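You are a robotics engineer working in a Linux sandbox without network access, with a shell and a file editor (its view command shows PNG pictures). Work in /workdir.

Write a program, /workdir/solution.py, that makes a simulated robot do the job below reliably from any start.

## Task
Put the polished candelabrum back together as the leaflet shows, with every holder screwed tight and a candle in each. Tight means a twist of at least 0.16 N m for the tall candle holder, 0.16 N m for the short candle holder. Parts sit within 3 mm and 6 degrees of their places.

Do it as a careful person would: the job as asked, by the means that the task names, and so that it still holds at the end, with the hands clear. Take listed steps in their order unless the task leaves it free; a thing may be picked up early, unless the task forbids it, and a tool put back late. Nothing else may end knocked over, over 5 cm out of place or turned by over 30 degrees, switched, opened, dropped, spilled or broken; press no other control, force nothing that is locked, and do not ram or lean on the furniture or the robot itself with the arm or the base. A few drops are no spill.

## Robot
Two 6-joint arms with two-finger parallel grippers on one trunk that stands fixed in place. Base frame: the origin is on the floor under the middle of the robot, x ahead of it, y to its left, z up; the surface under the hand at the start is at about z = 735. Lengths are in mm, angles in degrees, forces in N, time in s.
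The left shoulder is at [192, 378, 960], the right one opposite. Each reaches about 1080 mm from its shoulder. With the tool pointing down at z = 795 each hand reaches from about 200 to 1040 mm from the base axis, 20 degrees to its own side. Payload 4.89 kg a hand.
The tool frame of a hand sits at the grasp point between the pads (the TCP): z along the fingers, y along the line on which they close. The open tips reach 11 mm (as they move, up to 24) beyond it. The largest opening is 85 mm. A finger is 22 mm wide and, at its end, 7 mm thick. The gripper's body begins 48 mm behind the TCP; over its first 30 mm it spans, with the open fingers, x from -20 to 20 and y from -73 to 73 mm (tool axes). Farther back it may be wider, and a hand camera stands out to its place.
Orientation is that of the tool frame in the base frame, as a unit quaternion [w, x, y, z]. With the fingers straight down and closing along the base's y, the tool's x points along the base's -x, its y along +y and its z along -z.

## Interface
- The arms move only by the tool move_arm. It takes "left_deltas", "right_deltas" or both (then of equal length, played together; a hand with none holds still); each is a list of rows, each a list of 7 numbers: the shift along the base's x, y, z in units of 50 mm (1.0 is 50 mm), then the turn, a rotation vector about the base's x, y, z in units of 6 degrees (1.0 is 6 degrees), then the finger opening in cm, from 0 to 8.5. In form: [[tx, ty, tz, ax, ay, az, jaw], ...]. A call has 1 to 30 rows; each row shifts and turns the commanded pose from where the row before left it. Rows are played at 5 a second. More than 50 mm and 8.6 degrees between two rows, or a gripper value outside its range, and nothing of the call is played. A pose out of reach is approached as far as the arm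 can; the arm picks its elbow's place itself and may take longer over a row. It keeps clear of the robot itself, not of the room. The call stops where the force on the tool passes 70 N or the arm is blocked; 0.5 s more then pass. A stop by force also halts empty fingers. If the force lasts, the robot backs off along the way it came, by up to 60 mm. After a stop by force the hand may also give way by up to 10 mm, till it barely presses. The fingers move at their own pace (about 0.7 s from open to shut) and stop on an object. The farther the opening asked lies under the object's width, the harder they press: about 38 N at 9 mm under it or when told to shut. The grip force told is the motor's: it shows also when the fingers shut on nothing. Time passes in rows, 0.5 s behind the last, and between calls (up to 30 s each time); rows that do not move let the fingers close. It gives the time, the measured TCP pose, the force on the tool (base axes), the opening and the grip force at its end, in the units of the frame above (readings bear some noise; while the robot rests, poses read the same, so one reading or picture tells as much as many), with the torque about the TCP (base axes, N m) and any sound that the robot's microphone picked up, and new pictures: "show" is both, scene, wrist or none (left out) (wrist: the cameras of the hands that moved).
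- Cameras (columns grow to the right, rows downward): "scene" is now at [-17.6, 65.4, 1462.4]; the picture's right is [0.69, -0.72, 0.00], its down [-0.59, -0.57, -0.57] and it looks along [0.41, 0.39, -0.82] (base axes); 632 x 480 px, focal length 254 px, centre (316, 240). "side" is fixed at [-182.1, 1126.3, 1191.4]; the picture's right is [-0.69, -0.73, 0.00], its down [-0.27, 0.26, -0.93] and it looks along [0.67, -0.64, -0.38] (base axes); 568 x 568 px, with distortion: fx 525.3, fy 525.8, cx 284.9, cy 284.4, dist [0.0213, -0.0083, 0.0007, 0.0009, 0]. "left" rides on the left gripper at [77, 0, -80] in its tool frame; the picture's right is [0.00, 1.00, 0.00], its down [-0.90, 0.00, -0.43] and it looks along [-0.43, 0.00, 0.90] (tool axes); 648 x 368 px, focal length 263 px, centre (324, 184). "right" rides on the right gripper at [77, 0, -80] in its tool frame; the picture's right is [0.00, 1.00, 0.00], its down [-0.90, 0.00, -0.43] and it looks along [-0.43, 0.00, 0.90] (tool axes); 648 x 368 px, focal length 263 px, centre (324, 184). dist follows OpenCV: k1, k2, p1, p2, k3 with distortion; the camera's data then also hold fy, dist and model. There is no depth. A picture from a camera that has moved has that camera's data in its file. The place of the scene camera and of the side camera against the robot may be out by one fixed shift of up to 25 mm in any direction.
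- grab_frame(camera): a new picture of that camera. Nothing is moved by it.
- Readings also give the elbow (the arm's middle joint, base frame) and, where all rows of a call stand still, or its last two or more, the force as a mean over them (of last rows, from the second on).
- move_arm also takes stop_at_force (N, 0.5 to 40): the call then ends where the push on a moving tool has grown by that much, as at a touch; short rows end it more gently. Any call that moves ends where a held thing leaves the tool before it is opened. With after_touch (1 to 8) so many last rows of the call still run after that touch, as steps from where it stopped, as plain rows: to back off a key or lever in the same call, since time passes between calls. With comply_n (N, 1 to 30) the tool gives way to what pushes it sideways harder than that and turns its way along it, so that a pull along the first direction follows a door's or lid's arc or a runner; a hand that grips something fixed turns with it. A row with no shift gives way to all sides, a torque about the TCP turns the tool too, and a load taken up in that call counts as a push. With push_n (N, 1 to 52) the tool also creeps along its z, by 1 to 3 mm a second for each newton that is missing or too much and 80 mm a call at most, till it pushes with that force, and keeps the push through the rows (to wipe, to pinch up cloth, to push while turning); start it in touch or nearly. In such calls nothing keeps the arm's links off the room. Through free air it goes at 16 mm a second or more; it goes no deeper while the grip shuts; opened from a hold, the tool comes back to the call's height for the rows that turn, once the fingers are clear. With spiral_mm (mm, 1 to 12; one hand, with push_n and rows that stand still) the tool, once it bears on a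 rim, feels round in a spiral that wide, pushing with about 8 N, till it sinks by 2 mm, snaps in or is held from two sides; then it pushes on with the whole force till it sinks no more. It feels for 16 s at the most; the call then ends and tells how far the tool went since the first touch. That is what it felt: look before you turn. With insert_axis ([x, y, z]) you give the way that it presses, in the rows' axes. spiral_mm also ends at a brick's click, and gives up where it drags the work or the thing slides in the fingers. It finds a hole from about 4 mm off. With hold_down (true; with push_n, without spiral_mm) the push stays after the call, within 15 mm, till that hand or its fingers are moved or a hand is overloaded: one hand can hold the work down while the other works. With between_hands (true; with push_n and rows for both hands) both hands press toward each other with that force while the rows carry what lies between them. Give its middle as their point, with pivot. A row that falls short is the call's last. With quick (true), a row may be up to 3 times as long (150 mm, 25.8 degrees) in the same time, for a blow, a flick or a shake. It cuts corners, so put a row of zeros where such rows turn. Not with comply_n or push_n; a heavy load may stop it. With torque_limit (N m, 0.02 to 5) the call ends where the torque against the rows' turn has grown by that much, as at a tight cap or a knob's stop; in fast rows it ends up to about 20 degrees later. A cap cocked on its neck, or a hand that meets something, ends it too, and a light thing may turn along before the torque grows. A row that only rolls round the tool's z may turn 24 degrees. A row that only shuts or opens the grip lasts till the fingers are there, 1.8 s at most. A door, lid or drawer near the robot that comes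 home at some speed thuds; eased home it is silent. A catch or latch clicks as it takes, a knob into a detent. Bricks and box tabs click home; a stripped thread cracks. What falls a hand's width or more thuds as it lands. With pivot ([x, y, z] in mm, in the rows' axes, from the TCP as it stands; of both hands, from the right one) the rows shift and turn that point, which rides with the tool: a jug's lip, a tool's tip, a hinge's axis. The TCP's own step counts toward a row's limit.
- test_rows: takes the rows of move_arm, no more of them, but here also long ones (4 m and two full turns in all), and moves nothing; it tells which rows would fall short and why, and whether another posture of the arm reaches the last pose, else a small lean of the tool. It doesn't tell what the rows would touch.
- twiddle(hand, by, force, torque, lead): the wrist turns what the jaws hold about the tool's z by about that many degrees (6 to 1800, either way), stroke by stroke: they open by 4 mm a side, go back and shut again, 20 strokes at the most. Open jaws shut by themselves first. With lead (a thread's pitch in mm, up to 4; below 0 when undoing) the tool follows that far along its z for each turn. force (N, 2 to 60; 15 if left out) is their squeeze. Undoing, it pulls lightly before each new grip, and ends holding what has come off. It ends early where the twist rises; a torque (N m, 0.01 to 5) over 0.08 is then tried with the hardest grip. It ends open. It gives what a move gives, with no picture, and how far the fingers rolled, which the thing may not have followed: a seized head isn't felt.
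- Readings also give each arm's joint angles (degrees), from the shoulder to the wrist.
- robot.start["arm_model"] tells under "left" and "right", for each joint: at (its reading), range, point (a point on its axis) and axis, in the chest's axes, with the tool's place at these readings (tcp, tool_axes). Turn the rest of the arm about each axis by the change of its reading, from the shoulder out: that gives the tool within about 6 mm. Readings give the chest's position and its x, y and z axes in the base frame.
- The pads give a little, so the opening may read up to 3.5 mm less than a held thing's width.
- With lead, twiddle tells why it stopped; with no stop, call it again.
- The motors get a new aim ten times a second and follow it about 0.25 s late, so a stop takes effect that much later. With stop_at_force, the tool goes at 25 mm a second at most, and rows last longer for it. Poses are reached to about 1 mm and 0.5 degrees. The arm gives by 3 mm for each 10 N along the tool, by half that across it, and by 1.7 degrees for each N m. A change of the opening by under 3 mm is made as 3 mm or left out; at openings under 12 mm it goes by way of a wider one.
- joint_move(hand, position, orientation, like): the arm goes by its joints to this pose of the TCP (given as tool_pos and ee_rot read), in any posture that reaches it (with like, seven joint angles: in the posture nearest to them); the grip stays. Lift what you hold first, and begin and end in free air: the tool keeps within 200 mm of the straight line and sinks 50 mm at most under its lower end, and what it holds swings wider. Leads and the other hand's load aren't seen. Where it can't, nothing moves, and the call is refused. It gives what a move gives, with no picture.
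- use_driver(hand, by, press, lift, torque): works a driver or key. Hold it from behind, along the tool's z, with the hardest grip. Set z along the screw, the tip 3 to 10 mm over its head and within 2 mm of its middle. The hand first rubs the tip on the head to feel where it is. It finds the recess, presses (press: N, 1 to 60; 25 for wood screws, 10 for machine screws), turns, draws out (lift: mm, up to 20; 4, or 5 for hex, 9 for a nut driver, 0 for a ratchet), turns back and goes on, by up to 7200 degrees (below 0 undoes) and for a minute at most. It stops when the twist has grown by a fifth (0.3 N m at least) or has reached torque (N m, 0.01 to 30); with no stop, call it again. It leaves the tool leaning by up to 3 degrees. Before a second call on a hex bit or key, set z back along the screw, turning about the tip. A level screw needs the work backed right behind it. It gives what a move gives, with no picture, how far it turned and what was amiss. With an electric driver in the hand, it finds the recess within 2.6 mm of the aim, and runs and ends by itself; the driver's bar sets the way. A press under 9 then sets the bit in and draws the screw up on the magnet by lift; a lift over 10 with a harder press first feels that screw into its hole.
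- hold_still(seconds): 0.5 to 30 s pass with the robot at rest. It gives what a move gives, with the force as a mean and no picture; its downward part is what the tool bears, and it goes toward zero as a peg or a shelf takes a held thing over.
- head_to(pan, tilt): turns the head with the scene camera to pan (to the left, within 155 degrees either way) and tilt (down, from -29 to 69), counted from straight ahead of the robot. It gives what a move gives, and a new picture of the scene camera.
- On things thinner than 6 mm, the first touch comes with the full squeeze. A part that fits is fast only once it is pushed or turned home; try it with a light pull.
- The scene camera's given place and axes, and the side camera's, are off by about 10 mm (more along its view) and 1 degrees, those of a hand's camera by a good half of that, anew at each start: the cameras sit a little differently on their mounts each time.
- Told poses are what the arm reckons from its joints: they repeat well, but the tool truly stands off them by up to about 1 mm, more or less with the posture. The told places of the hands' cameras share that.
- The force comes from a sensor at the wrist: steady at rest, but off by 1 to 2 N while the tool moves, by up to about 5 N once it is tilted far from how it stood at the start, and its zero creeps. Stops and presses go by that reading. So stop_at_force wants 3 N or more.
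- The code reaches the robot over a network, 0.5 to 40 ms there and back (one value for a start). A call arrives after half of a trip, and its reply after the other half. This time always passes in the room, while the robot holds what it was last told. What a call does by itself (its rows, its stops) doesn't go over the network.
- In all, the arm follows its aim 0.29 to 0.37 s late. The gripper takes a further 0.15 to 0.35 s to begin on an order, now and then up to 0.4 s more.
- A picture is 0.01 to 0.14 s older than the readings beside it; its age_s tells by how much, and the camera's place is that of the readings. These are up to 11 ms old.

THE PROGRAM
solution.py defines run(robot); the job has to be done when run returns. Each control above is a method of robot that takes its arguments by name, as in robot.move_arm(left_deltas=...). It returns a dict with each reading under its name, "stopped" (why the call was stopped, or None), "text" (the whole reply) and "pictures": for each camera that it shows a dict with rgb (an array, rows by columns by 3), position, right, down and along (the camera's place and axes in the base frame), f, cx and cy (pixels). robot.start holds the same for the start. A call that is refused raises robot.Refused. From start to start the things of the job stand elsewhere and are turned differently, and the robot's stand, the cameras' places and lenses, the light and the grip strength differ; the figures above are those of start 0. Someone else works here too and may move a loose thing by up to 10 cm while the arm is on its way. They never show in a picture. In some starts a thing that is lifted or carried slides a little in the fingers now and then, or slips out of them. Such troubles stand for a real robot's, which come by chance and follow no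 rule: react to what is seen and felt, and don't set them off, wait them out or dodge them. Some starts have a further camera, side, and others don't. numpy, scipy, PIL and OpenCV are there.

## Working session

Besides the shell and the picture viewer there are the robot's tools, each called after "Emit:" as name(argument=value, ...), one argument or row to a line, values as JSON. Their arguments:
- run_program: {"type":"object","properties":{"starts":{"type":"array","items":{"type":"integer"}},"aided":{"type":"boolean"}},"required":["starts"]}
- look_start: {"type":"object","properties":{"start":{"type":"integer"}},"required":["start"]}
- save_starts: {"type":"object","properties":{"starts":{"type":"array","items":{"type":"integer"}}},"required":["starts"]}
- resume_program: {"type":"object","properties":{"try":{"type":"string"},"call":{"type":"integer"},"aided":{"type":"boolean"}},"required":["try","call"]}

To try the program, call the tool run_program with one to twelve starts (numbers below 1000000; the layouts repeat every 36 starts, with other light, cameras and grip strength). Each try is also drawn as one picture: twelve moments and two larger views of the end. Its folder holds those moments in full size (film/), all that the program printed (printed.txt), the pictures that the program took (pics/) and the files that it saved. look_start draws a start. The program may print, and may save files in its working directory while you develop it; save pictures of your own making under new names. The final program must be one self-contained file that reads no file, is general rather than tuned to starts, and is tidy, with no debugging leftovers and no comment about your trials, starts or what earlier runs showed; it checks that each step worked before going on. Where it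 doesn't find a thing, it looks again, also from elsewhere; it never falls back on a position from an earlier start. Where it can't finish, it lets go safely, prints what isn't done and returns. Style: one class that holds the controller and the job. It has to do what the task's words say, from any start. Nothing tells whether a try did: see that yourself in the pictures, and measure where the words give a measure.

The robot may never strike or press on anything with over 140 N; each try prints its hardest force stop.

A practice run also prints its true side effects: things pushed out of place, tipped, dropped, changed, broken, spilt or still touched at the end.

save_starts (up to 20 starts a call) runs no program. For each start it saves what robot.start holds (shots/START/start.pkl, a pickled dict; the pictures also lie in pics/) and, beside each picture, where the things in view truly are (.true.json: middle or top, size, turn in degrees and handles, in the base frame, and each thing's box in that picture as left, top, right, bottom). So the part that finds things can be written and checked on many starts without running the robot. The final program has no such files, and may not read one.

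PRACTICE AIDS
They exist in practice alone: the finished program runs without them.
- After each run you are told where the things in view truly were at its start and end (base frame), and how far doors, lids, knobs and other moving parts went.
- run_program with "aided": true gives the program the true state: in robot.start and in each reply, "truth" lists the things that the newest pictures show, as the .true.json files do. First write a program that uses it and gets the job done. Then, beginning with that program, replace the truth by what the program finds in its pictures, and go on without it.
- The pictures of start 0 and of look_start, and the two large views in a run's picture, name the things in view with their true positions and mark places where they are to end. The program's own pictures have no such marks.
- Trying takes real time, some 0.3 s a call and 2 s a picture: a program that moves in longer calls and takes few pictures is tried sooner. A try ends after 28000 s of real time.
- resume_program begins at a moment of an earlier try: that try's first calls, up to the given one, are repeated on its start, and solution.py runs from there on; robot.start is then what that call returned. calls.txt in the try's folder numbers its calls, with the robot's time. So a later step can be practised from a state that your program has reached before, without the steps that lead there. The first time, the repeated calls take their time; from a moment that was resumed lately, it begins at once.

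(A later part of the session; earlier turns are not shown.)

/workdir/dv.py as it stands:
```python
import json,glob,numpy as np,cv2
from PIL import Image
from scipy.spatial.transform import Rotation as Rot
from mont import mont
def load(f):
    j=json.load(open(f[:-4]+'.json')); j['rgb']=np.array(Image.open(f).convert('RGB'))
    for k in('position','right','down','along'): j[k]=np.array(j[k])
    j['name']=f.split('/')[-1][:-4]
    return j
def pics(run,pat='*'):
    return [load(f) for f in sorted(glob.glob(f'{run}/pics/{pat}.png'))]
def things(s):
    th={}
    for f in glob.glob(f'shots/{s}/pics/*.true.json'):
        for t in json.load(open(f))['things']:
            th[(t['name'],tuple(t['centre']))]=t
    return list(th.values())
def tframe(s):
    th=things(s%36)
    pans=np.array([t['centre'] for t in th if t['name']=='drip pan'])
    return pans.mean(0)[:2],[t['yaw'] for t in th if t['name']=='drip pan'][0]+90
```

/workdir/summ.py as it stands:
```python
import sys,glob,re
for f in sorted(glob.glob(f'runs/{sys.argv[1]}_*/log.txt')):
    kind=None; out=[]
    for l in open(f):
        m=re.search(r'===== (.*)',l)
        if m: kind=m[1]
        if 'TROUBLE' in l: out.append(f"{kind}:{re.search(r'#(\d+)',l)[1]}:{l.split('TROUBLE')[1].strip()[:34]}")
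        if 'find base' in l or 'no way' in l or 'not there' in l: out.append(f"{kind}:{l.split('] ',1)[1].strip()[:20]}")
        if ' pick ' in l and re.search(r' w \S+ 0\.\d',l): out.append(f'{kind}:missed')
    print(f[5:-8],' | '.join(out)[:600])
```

Emit:
run_program(
  starts=[3033,3000,3001,3002,3003,3004,3005,3006,3007,3008,3009,3010],
  aided=true,
)

```text
start 3033: the program ran to its end; ended at 1870 s after 603 calls; force stops 0; side effects: none; picture: runs/047_start3033/film.png
truly, at the start (base frame, mm): fluted column middle [610.0, 15.0, 772.0], turned 135.0 degrees; round collar middle [640.0, -78.0, 753.0], turned -148.0 degrees; candelabrum branch middle [1026.0, 87.0, 766.0], turned -35.0 degrees; drip pan middle [528.0, -87.0, 758.0], turned -135.0 degrees; drip pan middle [468.0, -147.0, 758.0], turned -135.0 degrees; drip pan middle [588.0, -147.0, 758.0], turned -135.0 degrees; drip pan middle [528.0, -207.0, 758.0], turned -135.0 degrees; ivory candle middle [740.0, -179.0, 793.0], turned -135.0 degrees; ivory candle middle [698.0, -221.0, 793.0], turned -135.0 degrees; ivory candle middle [656.0, -263.0, 793.0], turned -135.0 degrees; ivory candle middle [613.0, -306.0, 793.0], turned -135.0 degrees; ivory candle middle [571.0, -348.0, 793.0], turned -135.0 degrees; tall candle holder middle [499.0, -28.0, 753.0], turned 135.0 degrees; short candle holder middle [778.0, 189.0, 758.0], turned 126.0 degrees; short candle holder middle [846.0, 232.0, 762.0], turned -45.0 degrees; short candle holder middle [901.0, 309.0, 758.0], turned -117.0 degrees
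truly, at the end (base frame, mm): fluted column middle [723.0, -19.0, 802.0], turned 141.0 degrees; round collar middle [722.0, -19.0, 841.0], turned -143.0 degrees; candelabrum branch middle [722.0, -20.0, 858.0], turned -45.0 degrees; drip pan middle [657.0, 45.0, 876.0], turned -135.0 degrees; drip pan middle [786.0, -85.0, 876.0], turned -135.0 degrees; drip pan middle [787.0, 44.0, 876.0], turned -136.0 degrees; drip pan middle [657.0, -84.0, 876.0], turned -135.0 degrees; ivory candle middle [787.0, 45.0, 940.0], turned -135.0 degrees; ivory candle middle [658.0, 46.0, 940.0], turned -135.0 degrees; ivory candle middle [657.0, -85.0, 940.0], turned -135.0 degrees; ivory candle middle [787.0, -86.0, 940.0], turned -135.0 degrees; ivory candle middle [723.0, -20.0, 955.0], turned -135.0 degrees; tall candle holder middle [722.0, -19.0, 901.0], turned 131.0 degrees; short candle holder middle [787.0, -85.0, 893.0], turned 33.0 degrees; short candle holder middle [788.0, 45.0, 893.0], turned -85.0 degrees; short candle holder middle [657.0, -84.0, 893.0], turned 60.0 degrees
The candelabrum is put together.
fitted 17 troubles 1 searches 1 spirals 0 heard 0 cpu 166

start 3000: the program ran to its end; ended at 1915 s after 617 calls; force stops 0; side effects: none; picture: runs/047_start3000/film.png
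truly, at the start (base frame, mm): fluted column middle [638.0, 44.0, 764.0], turned 9.0 degrees; round collar middle [720.0, 71.0, 753.0], turned 158.0 degrees; candelabrum branch middle [1008.0, 125.0, 766.0], turned 44.0 degrees; drip pan middle [599.0, -87.0, 758.0], turned -135.0 degrees; drip pan middle [539.0, -147.0, 758.0], turned -135.0 degrees; drip pan middle [659.0, -147.0, 758.0], turned -135.0 degrees; drip pan middle [599.0, -207.0, 758.0], turned -135.0 degrees; ivory candle middle [811.0, -179.0, 793.0], turned -135.0 degrees; ivory candle middle [769.0, -221.0, 793.0], turned -135.0 degrees; ivory candle middle [726.0, -263.0, 793.0], turned -135.0 degrees; ivory candle middle [684.0, -306.0, 793.0], turned -135.0 degrees; ivory candle middle [641.0, -348.0, 793.0], turned -135.0 degrees; tall candle holder middle [1023.0, -132.0, 749.0], turned 170.0 degrees; short candle holder middle [866.0, 217.0, 758.0], turned 127.0 degrees; short candle holder middle [1019.0, 323.0, 755.0], turned 61.0 degrees; short candle holder middle [970.0, 285.0, 762.0], turned -45.0 degrees
truly, at the end (base frame, mm): fluted column middle [793.0, -20.0, 802.0], turned 11.0 degrees; round collar middle [793.0, -21.0, 841.0], turned 158.0 degrees; candelabrum branch middle [793.0, -20.0, 858.0], turned 44.0 degrees; drip pan middle [728.0, 45.0, 876.0], turned -135.0 degrees; drip pan middle [857.0, -86.0, 876.0], turned -135.0 degrees; drip pan middle [859.0, 43.0, 876.0], turned -135.0 degrees; drip pan middle [727.0, -85.0, 876.0], turned -135.0 degrees; ivory candle middle [859.0, 44.0, 940.0], turned -135.0 degrees; ivory candle middle [729.0, 46.0, 940.0], turned -135.0 degrees; ivory candle middle [726.0, -85.0, 940.0], turned -135.0 degrees; ivory candle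 middle [857.0, -86.0, 940.0], turned -135.0 degrees; ivory candle middle [793.0, -20.0, 955.0], turned -135.0 degrees; tall candle holder middle [793.0, -20.0, 901.0], turned 24.0 degrees; short candle holder middle [727.0, -84.0, 893.0], turned 50.0 degrees; short candle holder middle [857.0, -86.0, 893.0], turned -140.0 degrees; short candle holder middle [728.0, 46.0, 893.0], turned -161.0 degrees
The candelabrum is put together.
fitted 17 troubles 0 searches 0 spirals 0 heard 0 cpu 169

start 3001: the program ran to its end; ended at 1891 s after 603 calls; force stops 0; side effects: none; picture: runs/047_start3001/film.png
truly, at the start (base frame, mm): fluted column middle [747.0, -86.0, 764.0], turned 67.0 degrees; round collar middle [622.0, -9.0, 753.0], turned 133.0 degrees; candelabrum branch middle [910.0, 227.0, 766.0], turned -23.0 degrees; drip pan middle [457.0, 54.0, 758.0], turned -135.0 degrees; drip pan middle [397.0, -6.0, 758.0], turned -135.0 degrees; drip pan middle [518.0, -6.0, 758.0], turned -135.0 degrees; drip pan middle [457.0, -66.0, 758.0], turned -135.0 degrees; ivory candle middle [670.0, -37.0, 793.0], turned -135.0 degrees; ivory candle middle [627.0, -80.0, 793.0], turned -135.0 degrees; ivory candle middle [585.0, -122.0, 793.0], turned -135.0 degrees; ivory candle middle [542.0, -165.0, 793.0], turned -135.0 degrees; ivory candle middle [500.0, -207.0, 793.0], turned -135.0 degrees; tall candle holder middle [618.0, 293.0, 752.0], turned -162.0 degrees; short candle holder middle [717.0, 354.0, 758.0], turned 121.0 degrees; short candle holder middle [759.0, 410.0, 758.0], turned 61.0 degrees; short candle holder middle [817.0, 466.0, 758.0], turned 158.0 degrees
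truly, at the end (base frame, mm): fluted column middle [653.0, 123.0, 802.0], turned 67.0 degrees; round collar middle [652.0, 123.0, 841.0], turned 103.0 degrees; candelabrum branch middle [653.0, 123.0, 858.0], turned -45.0 degrees; drip pan middle [588.0, 189.0, 876.0], turned -120.0 degrees; drip pan middle [718.0, 59.0, 876.0], turned -136.0 degrees; drip pan middle [719.0, 188.0, 876.0], turned -136.0 degrees; drip pan middle [588.0, 59.0, 876.0], turned -135.0 degrees; ivory candle middle [719.0, 188.0, 940.0], turned -135.0 degrees; ivory candle middle [588.0, 188.0, 940.0], turned -135.0 degrees; ivory candle middle [587.0, 58.0, 940.0], turned -135.0 degrees; ivory candle middle [717.0, 59.0, 940.0], turned -135.0 degrees; ivory candle middle [653.0, 124.0, 955.0], turned -135.0 degrees; tall candle holder middle [652.0, 123.0, 901.0], turned 43.0 degrees; short candle holder middle [718.0, 188.0, 893.0], turned 57.0 degrees; short candle holder middle [588.0, 188.0, 893.0], turned 40.0 degrees; short candle holder middle [588.0, 58.0, 893.0], turned 57.0 degrees
The candelabrum is put together.
fitted 17 troubles 0 searches 0 spirals 1 heard 0 cpu 174

start 3002: the program ran to its end; ended at 236 s after 103 calls; force stops 0; side effects: none; picture: runs/047_start3002/film.png
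truly, at the start (base frame, mm): fluted column middle [487.0, 320.0, 772.0], turned 20.0 degrees; round collar middle [276.0, 432.0, 748.0], turned -135.0 degrees; candelabrum branch middle [563.0, 715.0, 766.0], turned 16.0 degrees; drip pan middle [335.0, 262.0, 758.0], turned -90.0 degrees; drip pan middle [335.0, 177.0, 758.0], turned -90.0 degrees; drip pan middle [420.0, 262.0, 758.0], turned -90.0 degrees; drip pan middle [420.0, 177.0, 758.0], turned -90.0 degrees; ivory candle middle [550.0, 347.0, 793.0], turned -90.0 degrees; ivory candle middle [550.0, 287.0, 793.0], turned -90.0 degrees; ivory candle middle [550.0, 227.0, 793.0], turned -90.0 degrees; ivory candle middle [550.0, 167.0, 793.0], turned -90.0 degrees; ivory candle middle [550.0, 107.0, 793.0], turned -90.0 degrees; tall candle holder middle [660.0, 330.0, 749.0], turned -29.0 degrees; short candle holder middle [387.0, 689.0, 758.0], turned 132.0 degrees; short candle holder middle [318.0, 692.0, 758.0], turned 162.0 degrees; short candle holder middle [336.0, 818.0, 758.0], turned -29.0 degrees
truly, at the end (base frame, mm): fluted column middle [426.0, 448.0, 802.0], turned 81.0 degrees; round collar middle [276.0, 432.0, 748.0], turned -135.0 degrees; candelabrum branch middle [563.0, 715.0, 766.0], turned 16.0 degrees; drip pan middle [335.0, 262.0, 758.0], turned -90.0 degrees; drip pan middle [335.0, 177.0, 758.0], turned -90.0 degrees; drip pan middle [420.0, 262.0, 758.0], turned -90.0 degrees; drip pan middle [420.0, 177.0, 758.0], turned -90.0 degrees; ivory candle middle [550.0, 347.0, 793.0], turned -90.0 degrees; ivory candle middle [550.0, 287.0, 793.0], turned -90.0 degrees; ivory candle middle [550.0, 227.0, 793.0], turned -90.0 degrees; ivory candle middle [550.0, 167.0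, 793.0], turned -90.0 degrees; ivory candle middle [550.0, 107.0, 793.0], turned -90.0 degrees; tall candle holder middle [660.0, 330.0, 749.0], turned -29.0 degrees; short candle holder middle [388.0, 689.0, 758.0], turned 132.0 degrees; short candle holder middle [318.0, 692.0, 758.0], turned 162.0 degrees; short candle holder middle [336.0, 818.0, 758.0], turned -29.0 degrees
Stopped: there is no way to take the collar.
Not done: collar, branch, tall holder, pan, pan, pan, pan, short holder, short holder, short holder, short holder, candle, candle, candle, candle, candle.
fitted 1 troubles 6 searches 0 spirals 0 heard 0 cpu 56

start 3003: the program ran to its end; ended at 1990 s after 656 calls; force stops 0; side effects: none; picture: runs/047_start3003/film.png
truly, at the start (base frame, mm): fluted column middle [726.0, -196.0, 772.0], turned -65.0 degrees; round collar middle [671.0, -360.0, 745.0], turned 29.0 degrees; candelabrum branch middle [906.0, 115.0, 766.0], turned -111.0 degrees; drip pan middle [457.0, -87.0, 758.0], turned -135.0 degrees; drip pan middle [397.0, -147.0, 758.0], turned -135.0 degrees; drip pan middle [518.0, -147.0, 758.0], turned -135.0 degrees; drip pan middle [457.0, -207.0, 758.0], turned -135.0 degrees; ivory candle middle [670.0, -179.0, 793.0], turned -135.0 degrees; ivory candle middle [627.0, -221.0, 793.0], turned -135.0 degrees; ivory candle middle [585.0, -264.0, 793.0], turned -135.0 degrees; ivory candle middle [542.0, -306.0, 793.0], turned -135.0 degrees; ivory candle middle [500.0, -349.0, 793.0], turned -135.0 degrees; tall candle holder middle [568.0, 131.0, 747.0], turned 91.0 degrees; short candle holder middle [704.0, 201.0, 758.0], turned 18.0 degrees; short candle holder middle [776.0, 231.0, 762.0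], turned -45.0 degrees; short candle holder middle [827.0, 320.0, 758.0], turned 75.0 degrees
truly, at the end (base frame, mm): fluted column middle [652.0, -17.0, 802.0], turned -65.0 degrees; round collar middle [652.0, -17.0, 841.0], turned 41.0 degrees; candelabrum branch middle [652.0, -18.0, 858.0], turned -136.0 degrees; drip pan middle [587.0, 48.0, 876.0], turned -135.0 degrees; drip pan middle [716.0, -83.0, 876.0], turned -144.0 degrees; drip pan middle [717.0, 47.0, 876.0], turned -136.0 degrees; drip pan middle [586.0, -82.0, 876.0], turned -135.0 degrees; ivory candle middle [718.0, 46.0, 940.0], turned -135.0 degrees; ivory candle middle [587.0, 48.0, 940.0], turned -135.0 degrees; ivory candle middle [585.0, -82.0, 940.0], turned -125.0 degrees; ivory candle middle [716.0, -84.0, 940.0], turned -135.0 degrees; ivory candle middle [652.0, -18.0, 955.0], turned -135.0 degrees; tall candle holder middle [652.0, -18.0, 901.0], turned 179.0 degrees; short candle holder middle [586.0, -82.0, 893.0], turned 82.0 degrees; short candle holder middle [718.0, 46.0, 893.0], turned -78.0 degrees; short candle holder middle [588.0, 48.0, 893.0], turned 36.0 degrees
The candelabrum is put together.
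fitted 17 troubles 1 searches 2 spirals 0 heard 0 cpu 173

start 3004: the program ran to its end; ended at 2050 s after 682 calls; force stops 0; side effects: none; picture: runs/047_start3004/film.png
truly, at the start (base frame, mm): fluted column middle [788.0, -75.0, 772.0], turned 65.0 degrees; round collar middle [567.0, 68.0, 753.0], turned 13.0 degrees; candelabrum branch middle [896.0, 126.0, 766.0], turned -90.0 degrees; drip pan middle [458.0, -87.0, 758.0], turned -135.0 degrees; drip pan middle [397.0, -147.0, 758.0], turned -135.0 degrees; drip pan middle [518.0, -147.0, 758.0], turned -135.0 degrees; drip pan middle [458.0, -207.0, 758.0], turned -135.0 degrees; ivory candle middle [670.0, -179.0, 793.0], turned -135.0 degrees; ivory candle middle [627.0, -221.0, 793.0], turned -135.0 degrees; ivory candle middle [585.0, -264.0, 793.0], turned -135.0 degrees; ivory candle middle [542.0, -306.0, 793.0], turned -135.0 degrees; ivory candle middle [500.0, -348.0, 793.0], turned -135.0 degrees; tall candle holder middle [811.0, -229.0, 749.0], turned 27.0 degrees; short candle holder middle [688.0, 178.0, 758.0], turned -169.0 degrees; short candle holder middle [768.0, 270.0, 758.0], turned -90.0 degrees; short candle holder middle [829.0, 285.0, 762.0], turned -45.0 degrees
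truly, at the end (base frame, mm): fluted column middle [653.0, -18.0, 802.0], turned 65.0 degrees; round collar middle [653.0, -18.0, 841.0], turned 12.0 degrees; candelabrum branch middle [653.0, -18.0, 858.0], turned -46.0 degrees; drip pan middle [589.0, 47.0, 876.0], turned -135.0 degrees; drip pan middle [718.0, -83.0, 876.0], turned -136.0 degrees; drip pan middle [720.0, 46.0, 876.0], turned -135.0 degrees; drip pan middle [587.0, -82.0, 876.0], turned -136.0 degrees; ivory candle middle [720.0, 46.0, 940.0], turned -135.0 degrees; ivory candle middle [589.0, 48.0, 940.0], turned -135.0 degrees; ivory candle middle [587.0, -83.0, 940.0], turned -135.0 degrees; ivory candle middle [718.0, -83.0, 940.0], turned -135.0 degrees; ivory candle middle [653.0, -18.0, 955.0], turned -135.0 degrees; tall candle holder middle [653.0, -18.0, 901.0], turned -119.0 degrees; short candle holder middle [718.0, -84.0, 893.0], turned 64.0 degrees; short candle holder middle [588.0, -82.0, 893.0], turned 81.0 degrees; short candle holder middle [719.0, 46.0, 893.0], turned -86.0 degrees
The candelabrum is put together.
fitted 17 troubles 3 searches 2 spirals 0 heard 0 cpu 199

start 3005: the program ran to its end; ended at 1737 s after 593 calls; force stops 0; side effects: none; picture: runs/047_start3005/film.png
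truly, at the start (base frame, mm): fluted column middle [496.0, 534.0, 772.0], turned 5.0 degrees; round collar middle [547.0, 399.0, 753.0], turned 178.0 degrees; candelabrum branch middle [485.0, 723.0, 766.0], turned -66.0 degrees; drip pan middle [285.0, 262.0, 758.0], turned -90.0 degrees; drip pan middle [285.0, 177.0, 758.0], turned -90.0 degrees; drip pan middle [370.0, 262.0, 758.0], turned -90.0 degrees; drip pan middle [370.0, 177.0, 758.0], turned -90.0 degrees; ivory candle middle [500.0, 347.0, 793.0], turned -90.0 degrees; ivory candle middle [500.0, 287.0, 793.0], turned -90.0 degrees; ivory candle middle [500.0, 227.0, 793.0], turned -90.0 degrees; ivory candle middle [500.0, 167.0, 793.0], turned -90.0 degrees; ivory candle middle [500.0, 107.0, 793.0], turned -90.0 degrees; tall candle holder middle [602.0, 386.0, 749.0], turned 162.0 degrees; short candle holder middle [271.0, 658.0, 758.0], turned 136.0 degrees; short candle holder middle [285.0, 712.0, 762.0], turned 0.0 degrees; short candle holder middle [320.0, 811.0, 758.0], turned -80.0 degrees
truly, at the end (base frame, mm): fluted column middle [375.0, 448.0, 802.0], turned 6.0 degrees; round collar middle [375.0, 447.0, 841.0], turned 179.0 degrees; candelabrum branch middle [375.0, 447.0, 858.0], turned -90.0 degrees; drip pan middle [374.0, 539.0, 876.0], turned -59.0 degrees; drip pan middle [376.0, 355.0, 876.0], turned -89.0 degrees; drip pan middle [467.0, 448.0, 876.0], turned -74.0 degrees; drip pan middle [283.0, 447.0, 876.0], turned -29.0 degrees; ivory candle middle [467.0, 448.0, 940.0], turned -90.0 degrees; ivory candle middle [374.0, 539.0, 940.0], turned -60.0 degrees; ivory candle middle [283.0, 446.0, 940.0], turned -45.0 degrees; ivory candle middle [376.0, 355.0,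 940.0], turned -75.0 degrees; ivory candle middle [375.0, 448.0, 955.0], turned -45.0 degrees; tall candle holder middle [374.0, 448.0, 901.0], turned 167.0 degrees; short candle holder middle [375.0, 355.0, 893.0], turned 138.0 degrees; short candle holder middle [467.0, 448.0, 893.0], turned -37.0 degrees; short candle holder middle [374.0, 539.0, 893.0], turned -106.0 degrees
The candelabrum is put together.
fitted 17 troubles 0 searches 0 spirals 0 heard 0 cpu 150

start 3006: the program ran to its end; ended at 1810 s after 608 calls; force stops 0; side effects: none; picture: runs/047_start3006/film.png
truly, at the start (base frame, mm): fluted column middle [407.0, 388.0, 772.0], turned -40.0 degrees; round collar middle [751.0, 131.0, 745.0], turned 129.0 degrees; candelabrum branch middle [652.0, 663.0, 766.0], turned -175.0 degrees; drip pan middle [435.0, 162.0, 758.0], turned -90.0 degrees; drip pan middle [435.0, 77.0, 758.0], turned -90.0 degrees; drip pan middle [520.0, 162.0, 758.0], turned -90.0 degrees; drip pan middle [520.0, 77.0, 758.0], turned -90.0 degrees; ivory candle middle [650.0, 247.0, 793.0], turned -90.0 degrees; ivory candle middle [650.0, 187.0, 793.0], turned -90.0 degrees; ivory candle middle [650.0, 127.0, 793.0], turned -90.0 degrees; ivory candle middle [650.0, 67.0, 793.0], turned -90.0 degrees; ivory candle middle [650.0, 7.0, 793.0], turned -90.0 degrees; tall candle holder middle [440.0, 256.0, 757.0], turned -162.0 degrees; short candle holder middle [459.0, 517.0, 758.0], turned 94.0 degrees; short candle holder middle [435.0, 612.0, 762.0], turned 0.0 degrees; short candle holder middle [489.0, 694.0, 758.0], turned 107.0 degrees
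truly, at the end (base frame, mm): fluted column middle [525.0, 348.0, 802.0], turned -39.0 degrees; round collar middle [525.0, 348.0, 841.0], turned 135.0 degrees; candelabrum branch middle [525.0, 347.0, 858.0], turned -180.0 degrees; drip pan middle [524.0, 439.0, 876.0], turned -60.0 degrees; drip pan middle [525.0, 256.0, 876.0], turned -75.0 degrees; drip pan middle [618.0, 348.0, 876.0], turned -90.0 degrees; drip pan middle [432.0, 347.0, 876.0], turned -74.0 degrees; ivory candle middle [617.0, 348.0, 940.0], turned -90.0 degrees; ivory candle middle [525.0, 440.0, 940.0], turned -60.0 degrees; ivory candle middle [433.0, 347.0, 940.0], turned -75.0 degrees; ivory candle middle [526.0, 256.0, 940.0], turned -90.0 degrees; ivory candle middle [525.0, 348.0, 955.0], turned -60.0 degrees; tall candle holder middle [525.0, 348.0, 901.0], turned 52.0 degrees; short candle holder middle [526.0, 255.0, 893.0], turned 33.0 degrees; short candle holder middle [617.0, 348.0, 893.0], turned -41.0 degrees; short candle holder middle [525.0, 439.0, 893.0], turned 94.0 degrees
The candelabrum is put together.
fitted 17 troubles 1 searches 1 spirals 0 heard 0 cpu 159

start 3007: the program ran to its end; ended at 1772 s after 582 calls; force stops 0; side effects: none; picture: runs/047_start3007/film.png
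truly, at the start (base frame, mm): fluted column middle [587.0, 204.0, 764.0], turned 69.0 degrees; round collar middle [509.0, 123.0, 745.0], turned -30.0 degrees; candelabrum branch middle [909.0, 146.0, 766.0], turned -50.0 degrees; drip pan middle [457.0, -16.0, 758.0], turned -135.0 degrees; drip pan middle [397.0, -76.0, 758.0], turned -135.0 degrees; drip pan middle [518.0, -76.0, 758.0], turned -135.0 degrees; drip pan middle [457.0, -136.0, 758.0], turned -135.0 degrees; ivory candle middle [670.0, -108.0, 793.0], turned -135.0 degrees; ivory candle middle [627.0, -151.0, 793.0], turned -135.0 degrees; ivory candle middle [585.0, -193.0, 793.0], turned -135.0 degrees; ivory candle middle [542.0, -235.0, 793.0], turned -135.0 degrees; ivory candle middle [500.0, -278.0, 793.0], turned -135.0 degrees; tall candle holder middle [832.0, -126.0, 749.0], turned -138.0 degrees; short candle holder middle [723.0, 249.0, 762.0], turned -45.0 degrees; short candle holder middle [856.0, 437.0, 754.0], turned 63.0 degrees; short candle holder middle [736.0, 318.0, 757.0], turned 110.0 degrees
truly, at the end (base frame, mm): fluted column middle [653.0, 52.0, 802.0], turned 69.0 degrees; round collar middle [653.0, 52.0, 841.0], turned -31.0 degrees; candelabrum branch middle [652.0, 52.0, 858.0], turned -45.0 degrees; drip pan middle [587.0, 118.0, 876.0], turned -135.0 degrees; drip pan middle [717.0, -12.0, 876.0], turned -135.0 degrees; drip pan middle [718.0, 118.0, 876.0], turned -135.0 degrees; drip pan middle [587.0, -12.0, 876.0], turned -135.0 degrees; ivory candle middle [718.0, 117.0, 940.0], turned -135.0 degrees; ivory candle middle [587.0, 117.0, 940.0], turned -135.0 degrees; ivory candle middle [587.0, -12.0, 940.0], turned -135.0 degrees; ivory candle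 middle [717.0, -12.0, 940.0], turned -135.0 degrees; ivory candle middle [652.0, 52.0, 955.0], turned -135.0 degrees; tall candle holder middle [652.0, 52.0, 901.0], turned 92.0 degrees; short candle holder middle [718.0, 117.0, 893.0], turned -86.0 degrees; short candle holder middle [588.0, 118.0, 893.0], turned 34.0 degrees; short candle holder middle [587.0, -13.0, 893.0], turned 113.0 degrees
The candelabrum is put together.
fitted 17 troubles 1 searches 1 spirals 0 heard 0 cpu 170

start 3008: the program ran to its end; ended at 1939 s after 656 calls; force stops 0; side effects: none; picture: runs/047_start3008/film.png
truly, at the start (base frame, mm): fluted column middle [584.0, 85.0, 772.0], turned 24.0 degrees; round collar middle [545.0, -228.0, 753.0], turned 113.0 degrees; candelabrum branch middle [982.0, 127.0, 766.0], turned -113.0 degrees; drip pan middle [493.0, -52.0, 758.0], turned -135.0 degrees; drip pan middle [433.0, -112.0, 758.0], turned -135.0 degrees; drip pan middle [553.0, -112.0, 758.0], turned -135.0 degrees; drip pan middle [493.0, -172.0, 758.0], turned -135.0 degrees; ivory candle middle [705.0, -144.0, 793.0], turned -135.0 degrees; ivory candle middle [663.0, -186.0, 793.0], turned -135.0 degrees; ivory candle middle [620.0, -228.0, 793.0], turned -135.0 degrees; ivory candle middle [578.0, -271.0, 793.0], turned -135.0 degrees; ivory candle middle [535.0, -313.0, 793.0], turned -135.0 degrees; tall candle holder middle [624.0, -78.0, 757.0], turned -171.0 degrees; short candle holder middle [712.0, 219.0, 758.0], turned 127.0 degrees; short candle holder middle [779.0, 264.0, 758.0], turned 171.0 degrees; short candle holder middle [844.0, 322.0, 758.0], turned 53.0 degrees
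truly, at the end (base frame, mm): fluted column middle [687.0, 16.0, 802.0], turned 32.0 degrees; round collar middle [686.0, 17.0, 841.0], turned 51.0 degrees; candelabrum branch middle [686.0, 16.0, 858.0], turned -136.0 degrees; drip pan middle [749.0, -50.0, 876.0], turned 149.0 degrees; drip pan middle [620.0, -47.0, 876.0], turned -136.0 degrees; drip pan middle [752.0, 80.0, 876.0], turned -136.0 degrees; drip pan middle [623.0, 82.0, 876.0], turned -136.0 degrees; ivory candle middle [753.0, 80.0, 940.0], turned -135.0 degrees; ivory candle middle [622.0, 82.0, 940.0], turned -135.0 degrees; ivory candle middle [619.0, -48.0, 940.0], turned -135.0 degrees; ivory candle middle [749.0, -51.0, 940.0], turned -135.0 degrees; ivory candle middle [685.0, 16.0, 955.0], turned -135.0 degrees; tall candle holder middle [686.0, 16.0, 901.0], turned 100.0 degrees; short candle holder middle [752.0, 79.0, 893.0], turned 7.0 degrees; short candle holder middle [749.0, -51.0, 893.0], turned 71.0 degrees; short candle holder middle [619.0, -48.0, 893.0], turned 35.0 degrees
The candelabrum is put together.
fitted 17 troubles 1 searches 1 spirals 0 heard 0 cpu 172

start 3009: the program ran to its end; ended at 1932 s after 625 calls; force stops 0; side effects: none; picture: runs/047_start3009/film.png
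truly, at the start (base frame, mm): fluted column middle [589.0, 247.0, 772.0], turned -170.0 degrees; round collar middle [528.0, 171.0, 753.0], turned 81.0 degrees; candelabrum branch middle [936.0, 214.0, 766.0], turned 146.0 degrees; drip pan middle [457.0, 54.0, 758.0], turned -135.0 degrees; drip pan middle [397.0, -6.0, 758.0], turned -135.0 degrees; drip pan middle [518.0, -6.0, 758.0], turned -135.0 degrees; drip pan middle [457.0, -66.0, 758.0], turned -135.0 degrees; ivory candle middle [670.0, -37.0, 793.0], turned -135.0 degrees; ivory candle middle [627.0, -80.0, 793.0], turned -135.0 degrees; ivory candle middle [585.0, -122.0, 793.0], turned -135.0 degrees; ivory candle middle [542.0, -165.0, 793.0], turned -135.0 degrees; ivory candle middle [500.0, -207.0, 793.0], turned -135.0 degrees; tall candle holder middle [709.0, -170.0, 749.0], turned 139.0 degrees; short candle holder middle [755.0, 275.0, 758.0], turned 136.0 degrees; short candle holder middle [800.0, 322.0, 758.0], turned -89.0 degrees; short candle holder middle [876.0, 369.0, 758.0], turned 143.0 degrees
truly, at the end (base frame, mm): fluted column middle [653.0, 122.0, 802.0], turned -170.0 degrees; round collar middle [653.0, 122.0, 841.0], turned 82.0 degrees; candelabrum branch middle [653.0, 122.0, 858.0], turned 135.0 degrees; drip pan middle [588.0, 187.0, 876.0], turned -120.0 degrees; drip pan middle [718.0, 57.0, 876.0], turned -135.0 degrees; drip pan middle [719.0, 187.0, 876.0], turned -135.0 degrees; drip pan middle [588.0, 57.0, 876.0], turned -135.0 degrees; ivory candle middle [718.0, 187.0, 940.0], turned -134.0 degrees; ivory candle middle [588.0, 187.0, 940.0], turned -135.0 degrees; ivory candle middle [587.0, 57.0, 940.0], turned -135.0 degrees; ivory candle middle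 [718.0, 57.0, 940.0], turned -134.0 degrees; ivory candle middle [653.0, 122.0, 955.0], turned -134.0 degrees; tall candle holder middle [653.0, 122.0, 901.0], turned 88.0 degrees; short candle holder middle [718.0, 56.0, 893.0], turned 7.0 degrees; short candle holder middle [718.0, 187.0, 893.0], turned 55.0 degrees; short candle holder middle [588.0, 187.0, 893.0], turned 131.0 degrees
The candelabrum is put together.
fitted 17 troubles 0 searches 0 spirals 0 heard 0 cpu 175

start 3010: the program ran to its end; ended at 1824 s after 609 calls; force stops 0; side effects: none; picture: runs/047_start3010/film.png
truly, at the start (base frame, mm): fluted column middle [749.0, 385.0, 754.0], turned -67.0 degrees; round collar middle [419.0, 361.0, 753.0], turned 178.0 degrees; candelabrum branch middle [601.0, 609.0, 766.0], turned -17.0 degrees; drip pan middle [435.0, 162.0, 758.0], turned -90.0 degrees; drip pan middle [435.0, 77.0, 758.0], turned -90.0 degrees; drip pan middle [520.0, 162.0, 758.0], turned -90.0 degrees; drip pan middle [520.0, 77.0, 758.0], turned -90.0 degrees; ivory candle middle [650.0, 247.0, 793.0], turned -90.0 degrees; ivory candle middle [650.0, 187.0, 793.0], turned -90.0 degrees; ivory candle middle [650.0, 127.0, 793.0], turned -90.0 degrees; ivory candle middle [650.0, 67.0, 793.0], turned -90.0 degrees; ivory candle middle [650.0, 7.0, 793.0], turned -90.0 degrees; tall candle holder middle [527.0, 219.0, 757.0], turned -61.0 degrees; short candle holder middle [412.0, 498.0, 758.0], turned 120.0 degrees; short candle holder middle [435.0, 612.0, 762.0], turned 0.0 degrees; short candle holder middle [426.0, 735.0, 758.0], turned 100.0 degrees
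truly, at the end (base frame, mm): fluted column middle [527.0, 347.0, 802.0], turned -47.0 degrees; round collar middle [527.0, 347.0, 841.0], turned 172.0 degrees; candelabrum branch middle [527.0, 347.0, 858.0], turned 0.0 degrees; drip pan middle [526.0, 439.0, 876.0], turned -60.0 degrees; drip pan middle [528.0, 256.0, 876.0], turned -75.0 degrees; drip pan middle [619.0, 348.0, 876.0], turned -89.0 degrees; drip pan middle [434.0, 347.0, 876.0], turned -75.0 degrees; ivory candle middle [618.0, 348.0, 940.0], turned -90.0 degrees; ivory candle middle [526.0, 440.0, 940.0], turned -60.0 degrees; ivory candle middle [434.0, 347.0, 940.0], turned -75.0 degrees; ivory candle middle [527.0, 256.0, 940.0], turned -91.0 degrees; ivory candle middle [527.0, 347.0, 955.0], turned -60.0 degrees; tall candle holder middle [526.0, 347.0, 901.0], turned 30.0 degrees; short candle holder middle [527.0, 255.0, 893.0], turned 18.0 degrees; short candle holder middle [619.0, 348.0, 893.0], turned -23.0 degrees; short candle holder middle [435.0, 347.0, 893.0], turned -28.0 degrees
The candelabrum is put together.
fitted 17 troubles 0 searches 0 spirals 0 heard 0 cpu 162
```

```bash
cd /workdir; python3 summ.py 047; cat runs/047_start3002/log.txt | cut -c1-420; ls runs/047_start3002; cat pp.py
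```

```text
047_start3000 
047_start3001 
[0 #1 p0] scene mat [456. 416.   0.] 1.5 0.24
[8 #4 p1] scene mat [456. 416.   0.] 1.5 0.28
[25 #14 p6] mount [ 0.28 -6.93  3.   -0.65  0.53 -0.62] pairs 8 n 229 res 0.11
[48 #25 p11] mount [-3.32  5.1  -4.5  -0.31  0.24 -0.87] pairs 9 n 333 res 0.11
[73 #40 p18] mount [ 0.23 -6.32  2.81 -0.54  0.54 -0.62] pairs 25 n 669 res 0.12
[73 #40 p18] mount [-3.31  5.12 -4.51 -0.31  0.24 -0.87] pairs 9 n 331 res 0.11
[84 #44 p20] stock missing [] base [-23  -1 814] t0 7879 | candle [ 102 -341  793] t0 902 | candle [ 101 -161  793] t0 883 | candle [ 101 -221  793] t0 852 | candle [ 101 -101  793] t0 810 | candle [ 101 -281  793] t0 760 | pan [ -29 -186  758] t0 2130 | pan [-114 -271  758] t0 2100 | pan [ -29 -271  758] t0 2065 | pan [-114 -186  758] t0 1947 | branch [114 267 767] t0 1915 | column [  38 -128  772] t0 867 | short  [
[84 #44 p20] ===== column None
[108 #48 p22] inspect column [  38. -128.  772.] t 0 y 0 d [-0.5  0.   0. ] g 532 787 m 0.67 err [0.  0.4 0. ] t0
[127 #54 p24] locate right [-0.1  1.1  0. ] 0.0 0.8
[132 #57 p25]   still column 0.7 0.71
[132 #57 p25] exact column [  38. -128.  772.] t 0 y 0 d [ 0.2 -0.4  0. ] g 0 0 m 0.0 err [0.2 0.  0. ] t0
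[137 #60 p25] pick column right [ 0. 30.] bite 12.0 open 58.0 cost 25 w 41.6 36.4 [-0.2  0.2  0.2]
[144 #64 p26] hover right [60. 30.] foot [20.4 -0.  46.4] snap [-0.  -0.8  0. ] 0.57 err [ 0.3  0.4 -0. ] t0
[148 #65 p26]   touch True left [61.7 -0.5 -0.5] [-1.8, -0.6, -1.0] 41.6
[151 #67 p26]   touch True left [51.4 -0.4 -0.6] [-0.7, -1.3, -1.1] 41.6
[154 #69 p26]   touch True left [15.5 -0.5 -0.5] [-2.8, -3.2, -0.3] 41.6
[157 #71 p26]   touch True left [10.2 -0.4 -0.6] [-0.8, 0.2, -0.7] 41.6
[160 #73 p26]   touch True left [-0.2 -0.4 -0.4] [-0.9, -1.1, 2.1] 41.6
[163 #75 p26] placed column [-23.   0. 802.] t 0 y 0 d [0. 0. 0.] g 0 0 m 0.0 no truth
[163 #76 p27]   sits column 0.29
[163 #76 p27] ===== collar None
[178 #82 p29] inspect collar [-173.  -17.  749.] t 25 y 162 d [-0.6  0.4  0. ] g 488 744 m 0.8 err [ 0.4 -0.6  1.2] t22
[178 #82 p29] TROUBLE there is no way to take the collar
    persist>fit>choose
[178 #82 p29] ===== collar None
[187 #86 p31] inspect collar [-172.  -17.  749.] t 25 y 162 d [ 0.7  0.  -0. ] g 490 752 m 0.81 err [ 1.1 -0.6  1.2] t22
[187 #86 p31] TROUBLE there is no way to take the collar
    persist>fit>choose
[187 #86 p31] ===== collar None
[197 #90 p33] inspect collar [-172.  -17.  749.] t 25 y 166 d [0. 0. 0.] g 468 731 m 0.77 err [ 1.1 -0.6  1.2] t22
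[197 #90 p33] TROUBLE there is no way to take the collar
    persist>fit>choose
[197 #90 p33] ===== collar None
[208 #94 p35] inspect collar [-172.  -17.  749.] t 25 y 166 d [0. 0. 0.] g 466 720 m 0.77 err [ 1.1 -0.6  1.2] t22
[208 #94 p35] TROUBLE there is no way to take the collar
    persist>fit>choose
[208 #94 p35] ===== collar None
[219 #98 p37] inspect collar [-173.  -17.  749.] t 22 y 166 d [-0.6  0.   0.2] g 460 714 m 0.76 err [ 0.5 -0.6  1.4] t22
[219 #98 p37] TROUBLE there is no way to take the collar
    persist>fit>choose
[219 #98 p37] ===== collar None
[229 #102 p39] inspect collar [-172.  -17.  749.] t 24 y 157 d [ 0.1  0.  -0.1] g 490 746 m 0.8 err [ 0.6 -0.6  1.3] t22
[229 #102 p39] TROUBLE there is no way to take the collar
    persist>fit>choose
[229 #102 p39] END Traceback (most recent call last):
  File "solution.py", line 1938, in run
    self.assemble()
    ~~~~~~~~~~~~~^^
  File "solution.py", line 1930, in assemble
    self.persist(place)
    ~~~~~~~~~~~~^^^^^^^
  File "solution.py", line 1903, in persist
    self.fit(place)
    ~~~~~~~~^^^^^^^
  File "solution.py", line 1841, in fit
    part, grip = self.choose(place)
                 ~~~~~~~~~~~^^^^^^^
  File "solution.py", line 1617, in choose
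    raise RuntimeError(f"there is no way to take the {place.kind}")
RuntimeError: there is no way to take the collar

calls.txt
film
film.png
log.txt
pics
printed.txt
solution.py
state102.pkl
state82.pkl
state86.pkl
state90.pkl
state94.pkl
state98.pkl
survey.pkl
# pp.py run cols scale idx... : pictures by order
import sys,glob
from dv import *
def rundir(n): return sorted(glob.glob(f'runs/*_start{n}'))[-1] if '/' not in str(n) else n
def files(run): return sorted([f for f in glob.glob(f'{run}/pics/*.png') if not f.split('/')[-1].startswith('000')],key=lambda f:int(f.split('/')[-1].split('_')[0]))
if __name__=='__main__':
    F=files(rundir(sys.argv[1])); I=[int(i) for i in sys.argv[4:]]
    mont([load(F[i])['rgb'][::-1,::-1] if 'scene' not in F[i] else load(F[i])['rgb'] for i in I],'v/a.png',int(sys.argv[2]),float(sys.argv[3]),[f'p{i}' for i in I])Traceback (most recent call last):
  File "/workdir/summ.py", line 8, in <module>
    if 'find base' in l or 'no way' in l or 'not there' in l: out.append(f"{kind}:{l.split('] ',1)[1].strip()[:20]}")
                                                                                   ~~~~~~~~~~~~~~~^^^
IndexError: list index out of range
```

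View /workdir/runs/047_start3002/film.png

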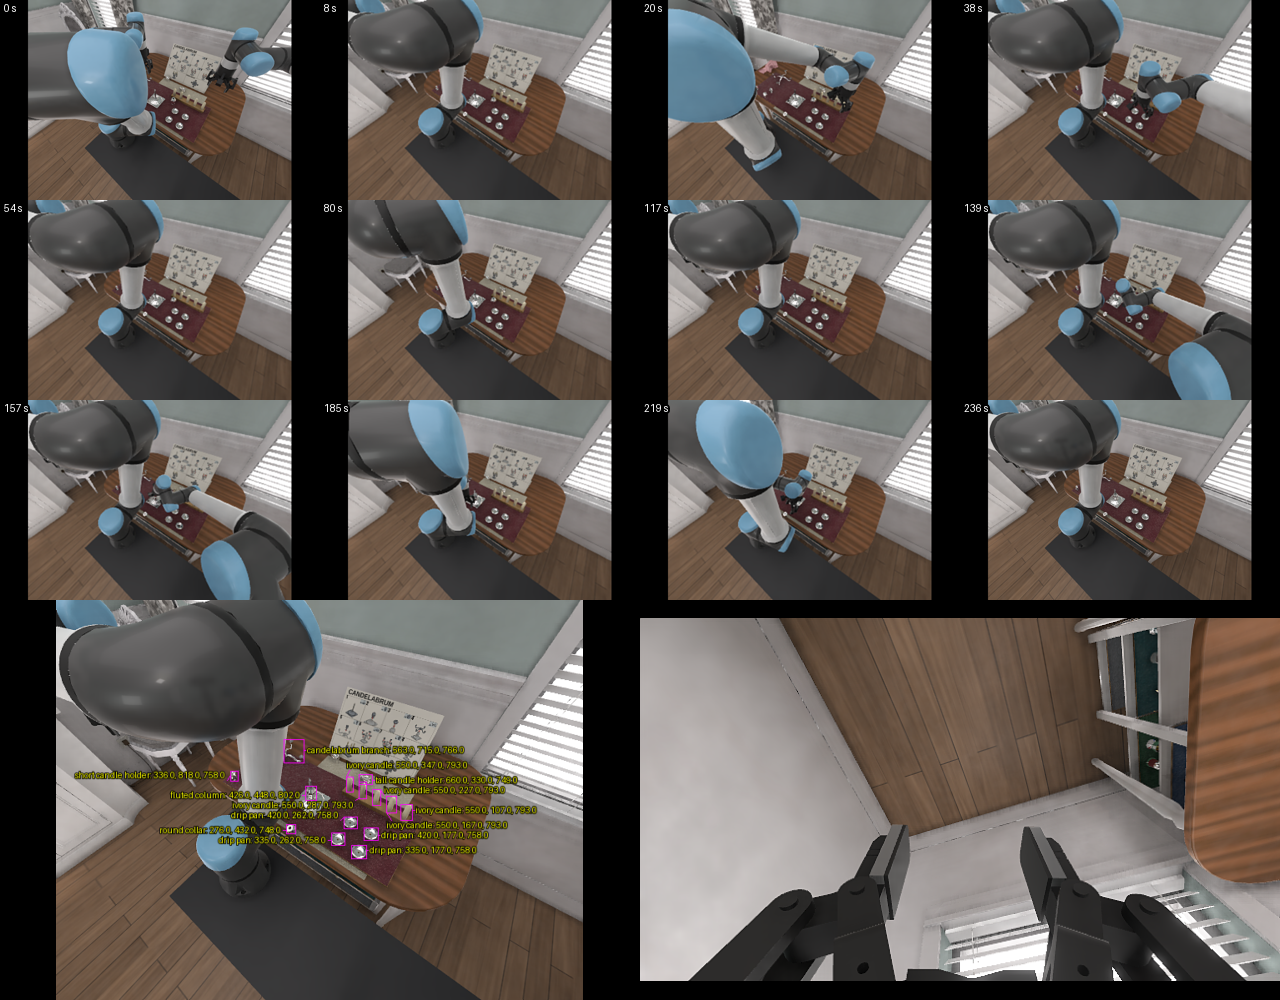

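```bash
cd /workdir; sed -i "s/if 'find base' in l or 'no way' in l or 'not there' in l:/if '] ' in l and ('find base' in l or 'no way' in l or 'not there' in l):/" summ.py; python3 summ.py 047; cat st.py; cat dev/res.py; cat dev/x1.py; python3 pp.py 3002 2 1.0 28 29
```

```text
047_start3000 
047_start3001 
047_start3002 collar None:82:there is no way to take the collar | collar None:TROUBLE there is no  | collar None:86:there is no way to take the collar | collar None:TROUBLE there is no  | collar None:90:there is no way to take the collar | collar None:TROUBLE there is no  | collar None:94:there is no way to take the collar | collar None:TROUBLE there is no  | collar None:98:there is no way to take the collar | collar None:TROUBLE there is no  | collar None:102:there is no way to take the collar | collar None:TROUBLE there is no 
047_start3003 pan 3:309:the right hand was stopped on its 
047_start3004 collar None:missed | collar None:83:the collar was not caught | short holder 2:418:the short holder slipped out or go | short holder 3:525:the short holder did not go onto i
047_start3005 
047_start3006 tall holder None:missed | tall holder None:168:the tall holder was not caught
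047_start3007 short holder 3:missed | short holder 3:415:the short holder was not caught
047_start3008 pan 1:230:the right hand was stopped on its 
047_start3009 
047_start3010 
047_start3033 short holder 2:368:the right hand was stopped on its 
import re,glob,sys,numpy as np
np.set_printoptions(precision=2,suppress=True,linewidth=200)
roll=[];tw=[];sits={};loc=[];touch={};pull=[];insp={};still=[]
for f in sorted(sum((glob.glob(f'runs/{a}*/log.txt') for a in sys.argv[1:]),[])):
    kind=None; r=0
    for l in open(f):
        t=l.split('] ',1)[-1].strip()
        if t.startswith('====='): kind=t.split()[1]; r=0; last=None
        if t.startswith('twiddle'): r+=float(re.search(r'(-?[\d.]+) dz',t).group(1))
        if t.startswith('twist'): a=t.split(); roll.append(r); tw.append(abs(float(a[2])-float(a[1])))
        if t.startswith('touch'): last=float(t.split('[')[1].split()[0])
        if t.startswith('pull'): pull.append((last,*map(float,t.split()[1:3])))
        if t.startswith('placed'): touch.setdefault(kind,[]).append(last)
        if t.startswith('sits'): sits.setdefault(kind+t.split()[0][4:],[]).append(float(t.split()[-1]))
        if t.startswith('locate'): loc.append(float(t.split()[-1]))
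        if t.startswith('still'): still.append(tuple(map(float,t.split()[-2:])))
q=lambda a:np.percentile(a,[0,5,50,95,100],axis=0).round(2).T.tolist()
print('roll',len(roll),q(roll),'twist',q(tw)); print('locate',q(loc)); print('pull',q(pull))
for k in sits: print(k,'sits',q(sits[k]),'left',q(touch.get(k,[0])))
s=np.array(still); print('still',q(s[:,0]),q(s[:,0]-s[:,1]))
def resume(robot,f):
    import pickle
    st=pickle.load(open(f,'rb')); spy=Spy(robot); spy.start={**st['reading'],**robot.start}
    np.set_printoptions(precision=2,suppress=True,linewidth=200)
    J=CandelabrumJob(spy); r=J.reading; vars(J).update(st); J.reading=r
    for p in J.parts:
        if p.place: p.place=next(q for q in PLACES if (q.kind,q.arm)==(p.place.kind,p.place.arm))
    return J
def tru(J,h,name,near):
    J.picture(h); ts=[t for t in J.robot.truth if name in t['name']]
    t=min(ts,key=lambda t:np.linalg.norm(near-t['centre']),default=None); return t and (J.in_mat_axes(np.array(t['centre'])).round(1),t['tilt'])
def run(robot):
    J=resume(robot,'/workdir/runs/039_start2009/state164.pkl')
    lower=J.lower; n=[0]
    def bad(hand,pose,place):
        n[0]+=1
        ok=lower(hand,pose,place)
        return ok and n[0] not in (1,)
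    CandelabrumJob.lower=lambda s,*a:bad(*a)
    land=CandelabrumJob.landings
    CandelabrumJob.landings=lambda s,hand,held,*a,**k:iter(()) if held.kind=='branch' else land(s,hand,held,*a,**k)
    try:
        for p in PLACES[2:3]: J.persist(p)
    finally: print(''.join(l[:130]+'\n' for l in open('log.txt').read().splitlines()[:200] if any(w in l for w in('====','TROUBLE','set down','pick','touch','sits','spiral'))))
```

View /workdir/v/a.png

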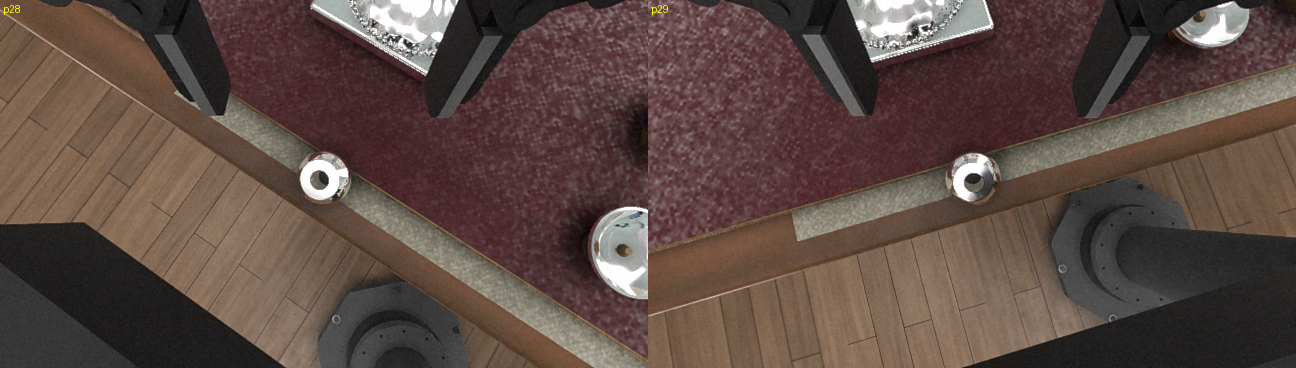

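```bash
cd /workdir; grep -h STOPPED runs/047_*/log.txt | cut -c1-200; grep -l "state.*pkl" t*.py | tail -3; cat t64.py | head -30; cat ed.py
```

```text
STOPPED #309 stopped in row 6 (right hand): the held thing left the tool; the commanded pose is now the measured one
STOPPED #418 stopped in row 5 (left hand): the held thing left the tool; the commanded pose is now the measured one
STOPPED #230 stopped in row 4 (right hand): the held thing left the tool; the commanded pose is now the measured one
STOPPED #368 stopped in row 6 (right hand): the held thing left the tool; the commanded pose is now the measured one
"""can each kind be set down again?"""
from dd import *
import itertools
seen=set()
for n,f in sorted(surveys().items(),reverse=True):
    if n%36 in seen or n>10000 or n<700 or n%2!=int(sys.argv[1]): continue
    seen.add(n%36)
    J,V=sdata(n); J.leaflet=V.get('leaflet'); J.parts=list(V['parts']); J.note_fixtures(); J.calibrated=list(S.HANDS); out=[]
    for kind in('column','collar','branch','pan','candle'):
        ps=J.loose(kind)
        if not ps: continue
        p=min(ps,key=J.from_base); gs=J.grips(p)
        if not gs: out.append(f'{kind}:nogrip'); continue
        g=gs[0]; held=J.hold(p,g.pose,g.width); keep=J.parts; J.parts=J.others(p)
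        c=sum(len(list(itertools.islice(J.landings(g.hand,held,t,above=a),3))) for a in(2.,12.) for t in J.standing_tilts(held)[:1]+[g.pose[4]])
        J.parts=keep
        if kind in('column','collar'): J.parts=J.others(p)
        out.append(f'{kind}:{c}')
    print(n,n%36,*out,flush=True)
def sub(f,a,b):
    s=open(f).read(); assert s.count(a)==1,(f,a,s.count(a)); open(f,'w').write(s.replace(a,b))
def cut(f,a,b,new):
    s=open(f).read(); i=s.index(a); j=s.index(b,i) if b else len(s); open(f,'w').write(s[:i]+new+s[j:])
H,M,E,P,D,J=('src/'+n+'.py' for n in('00_head','10_motion','20_see','30_parts','40_handle','50_job'))
```

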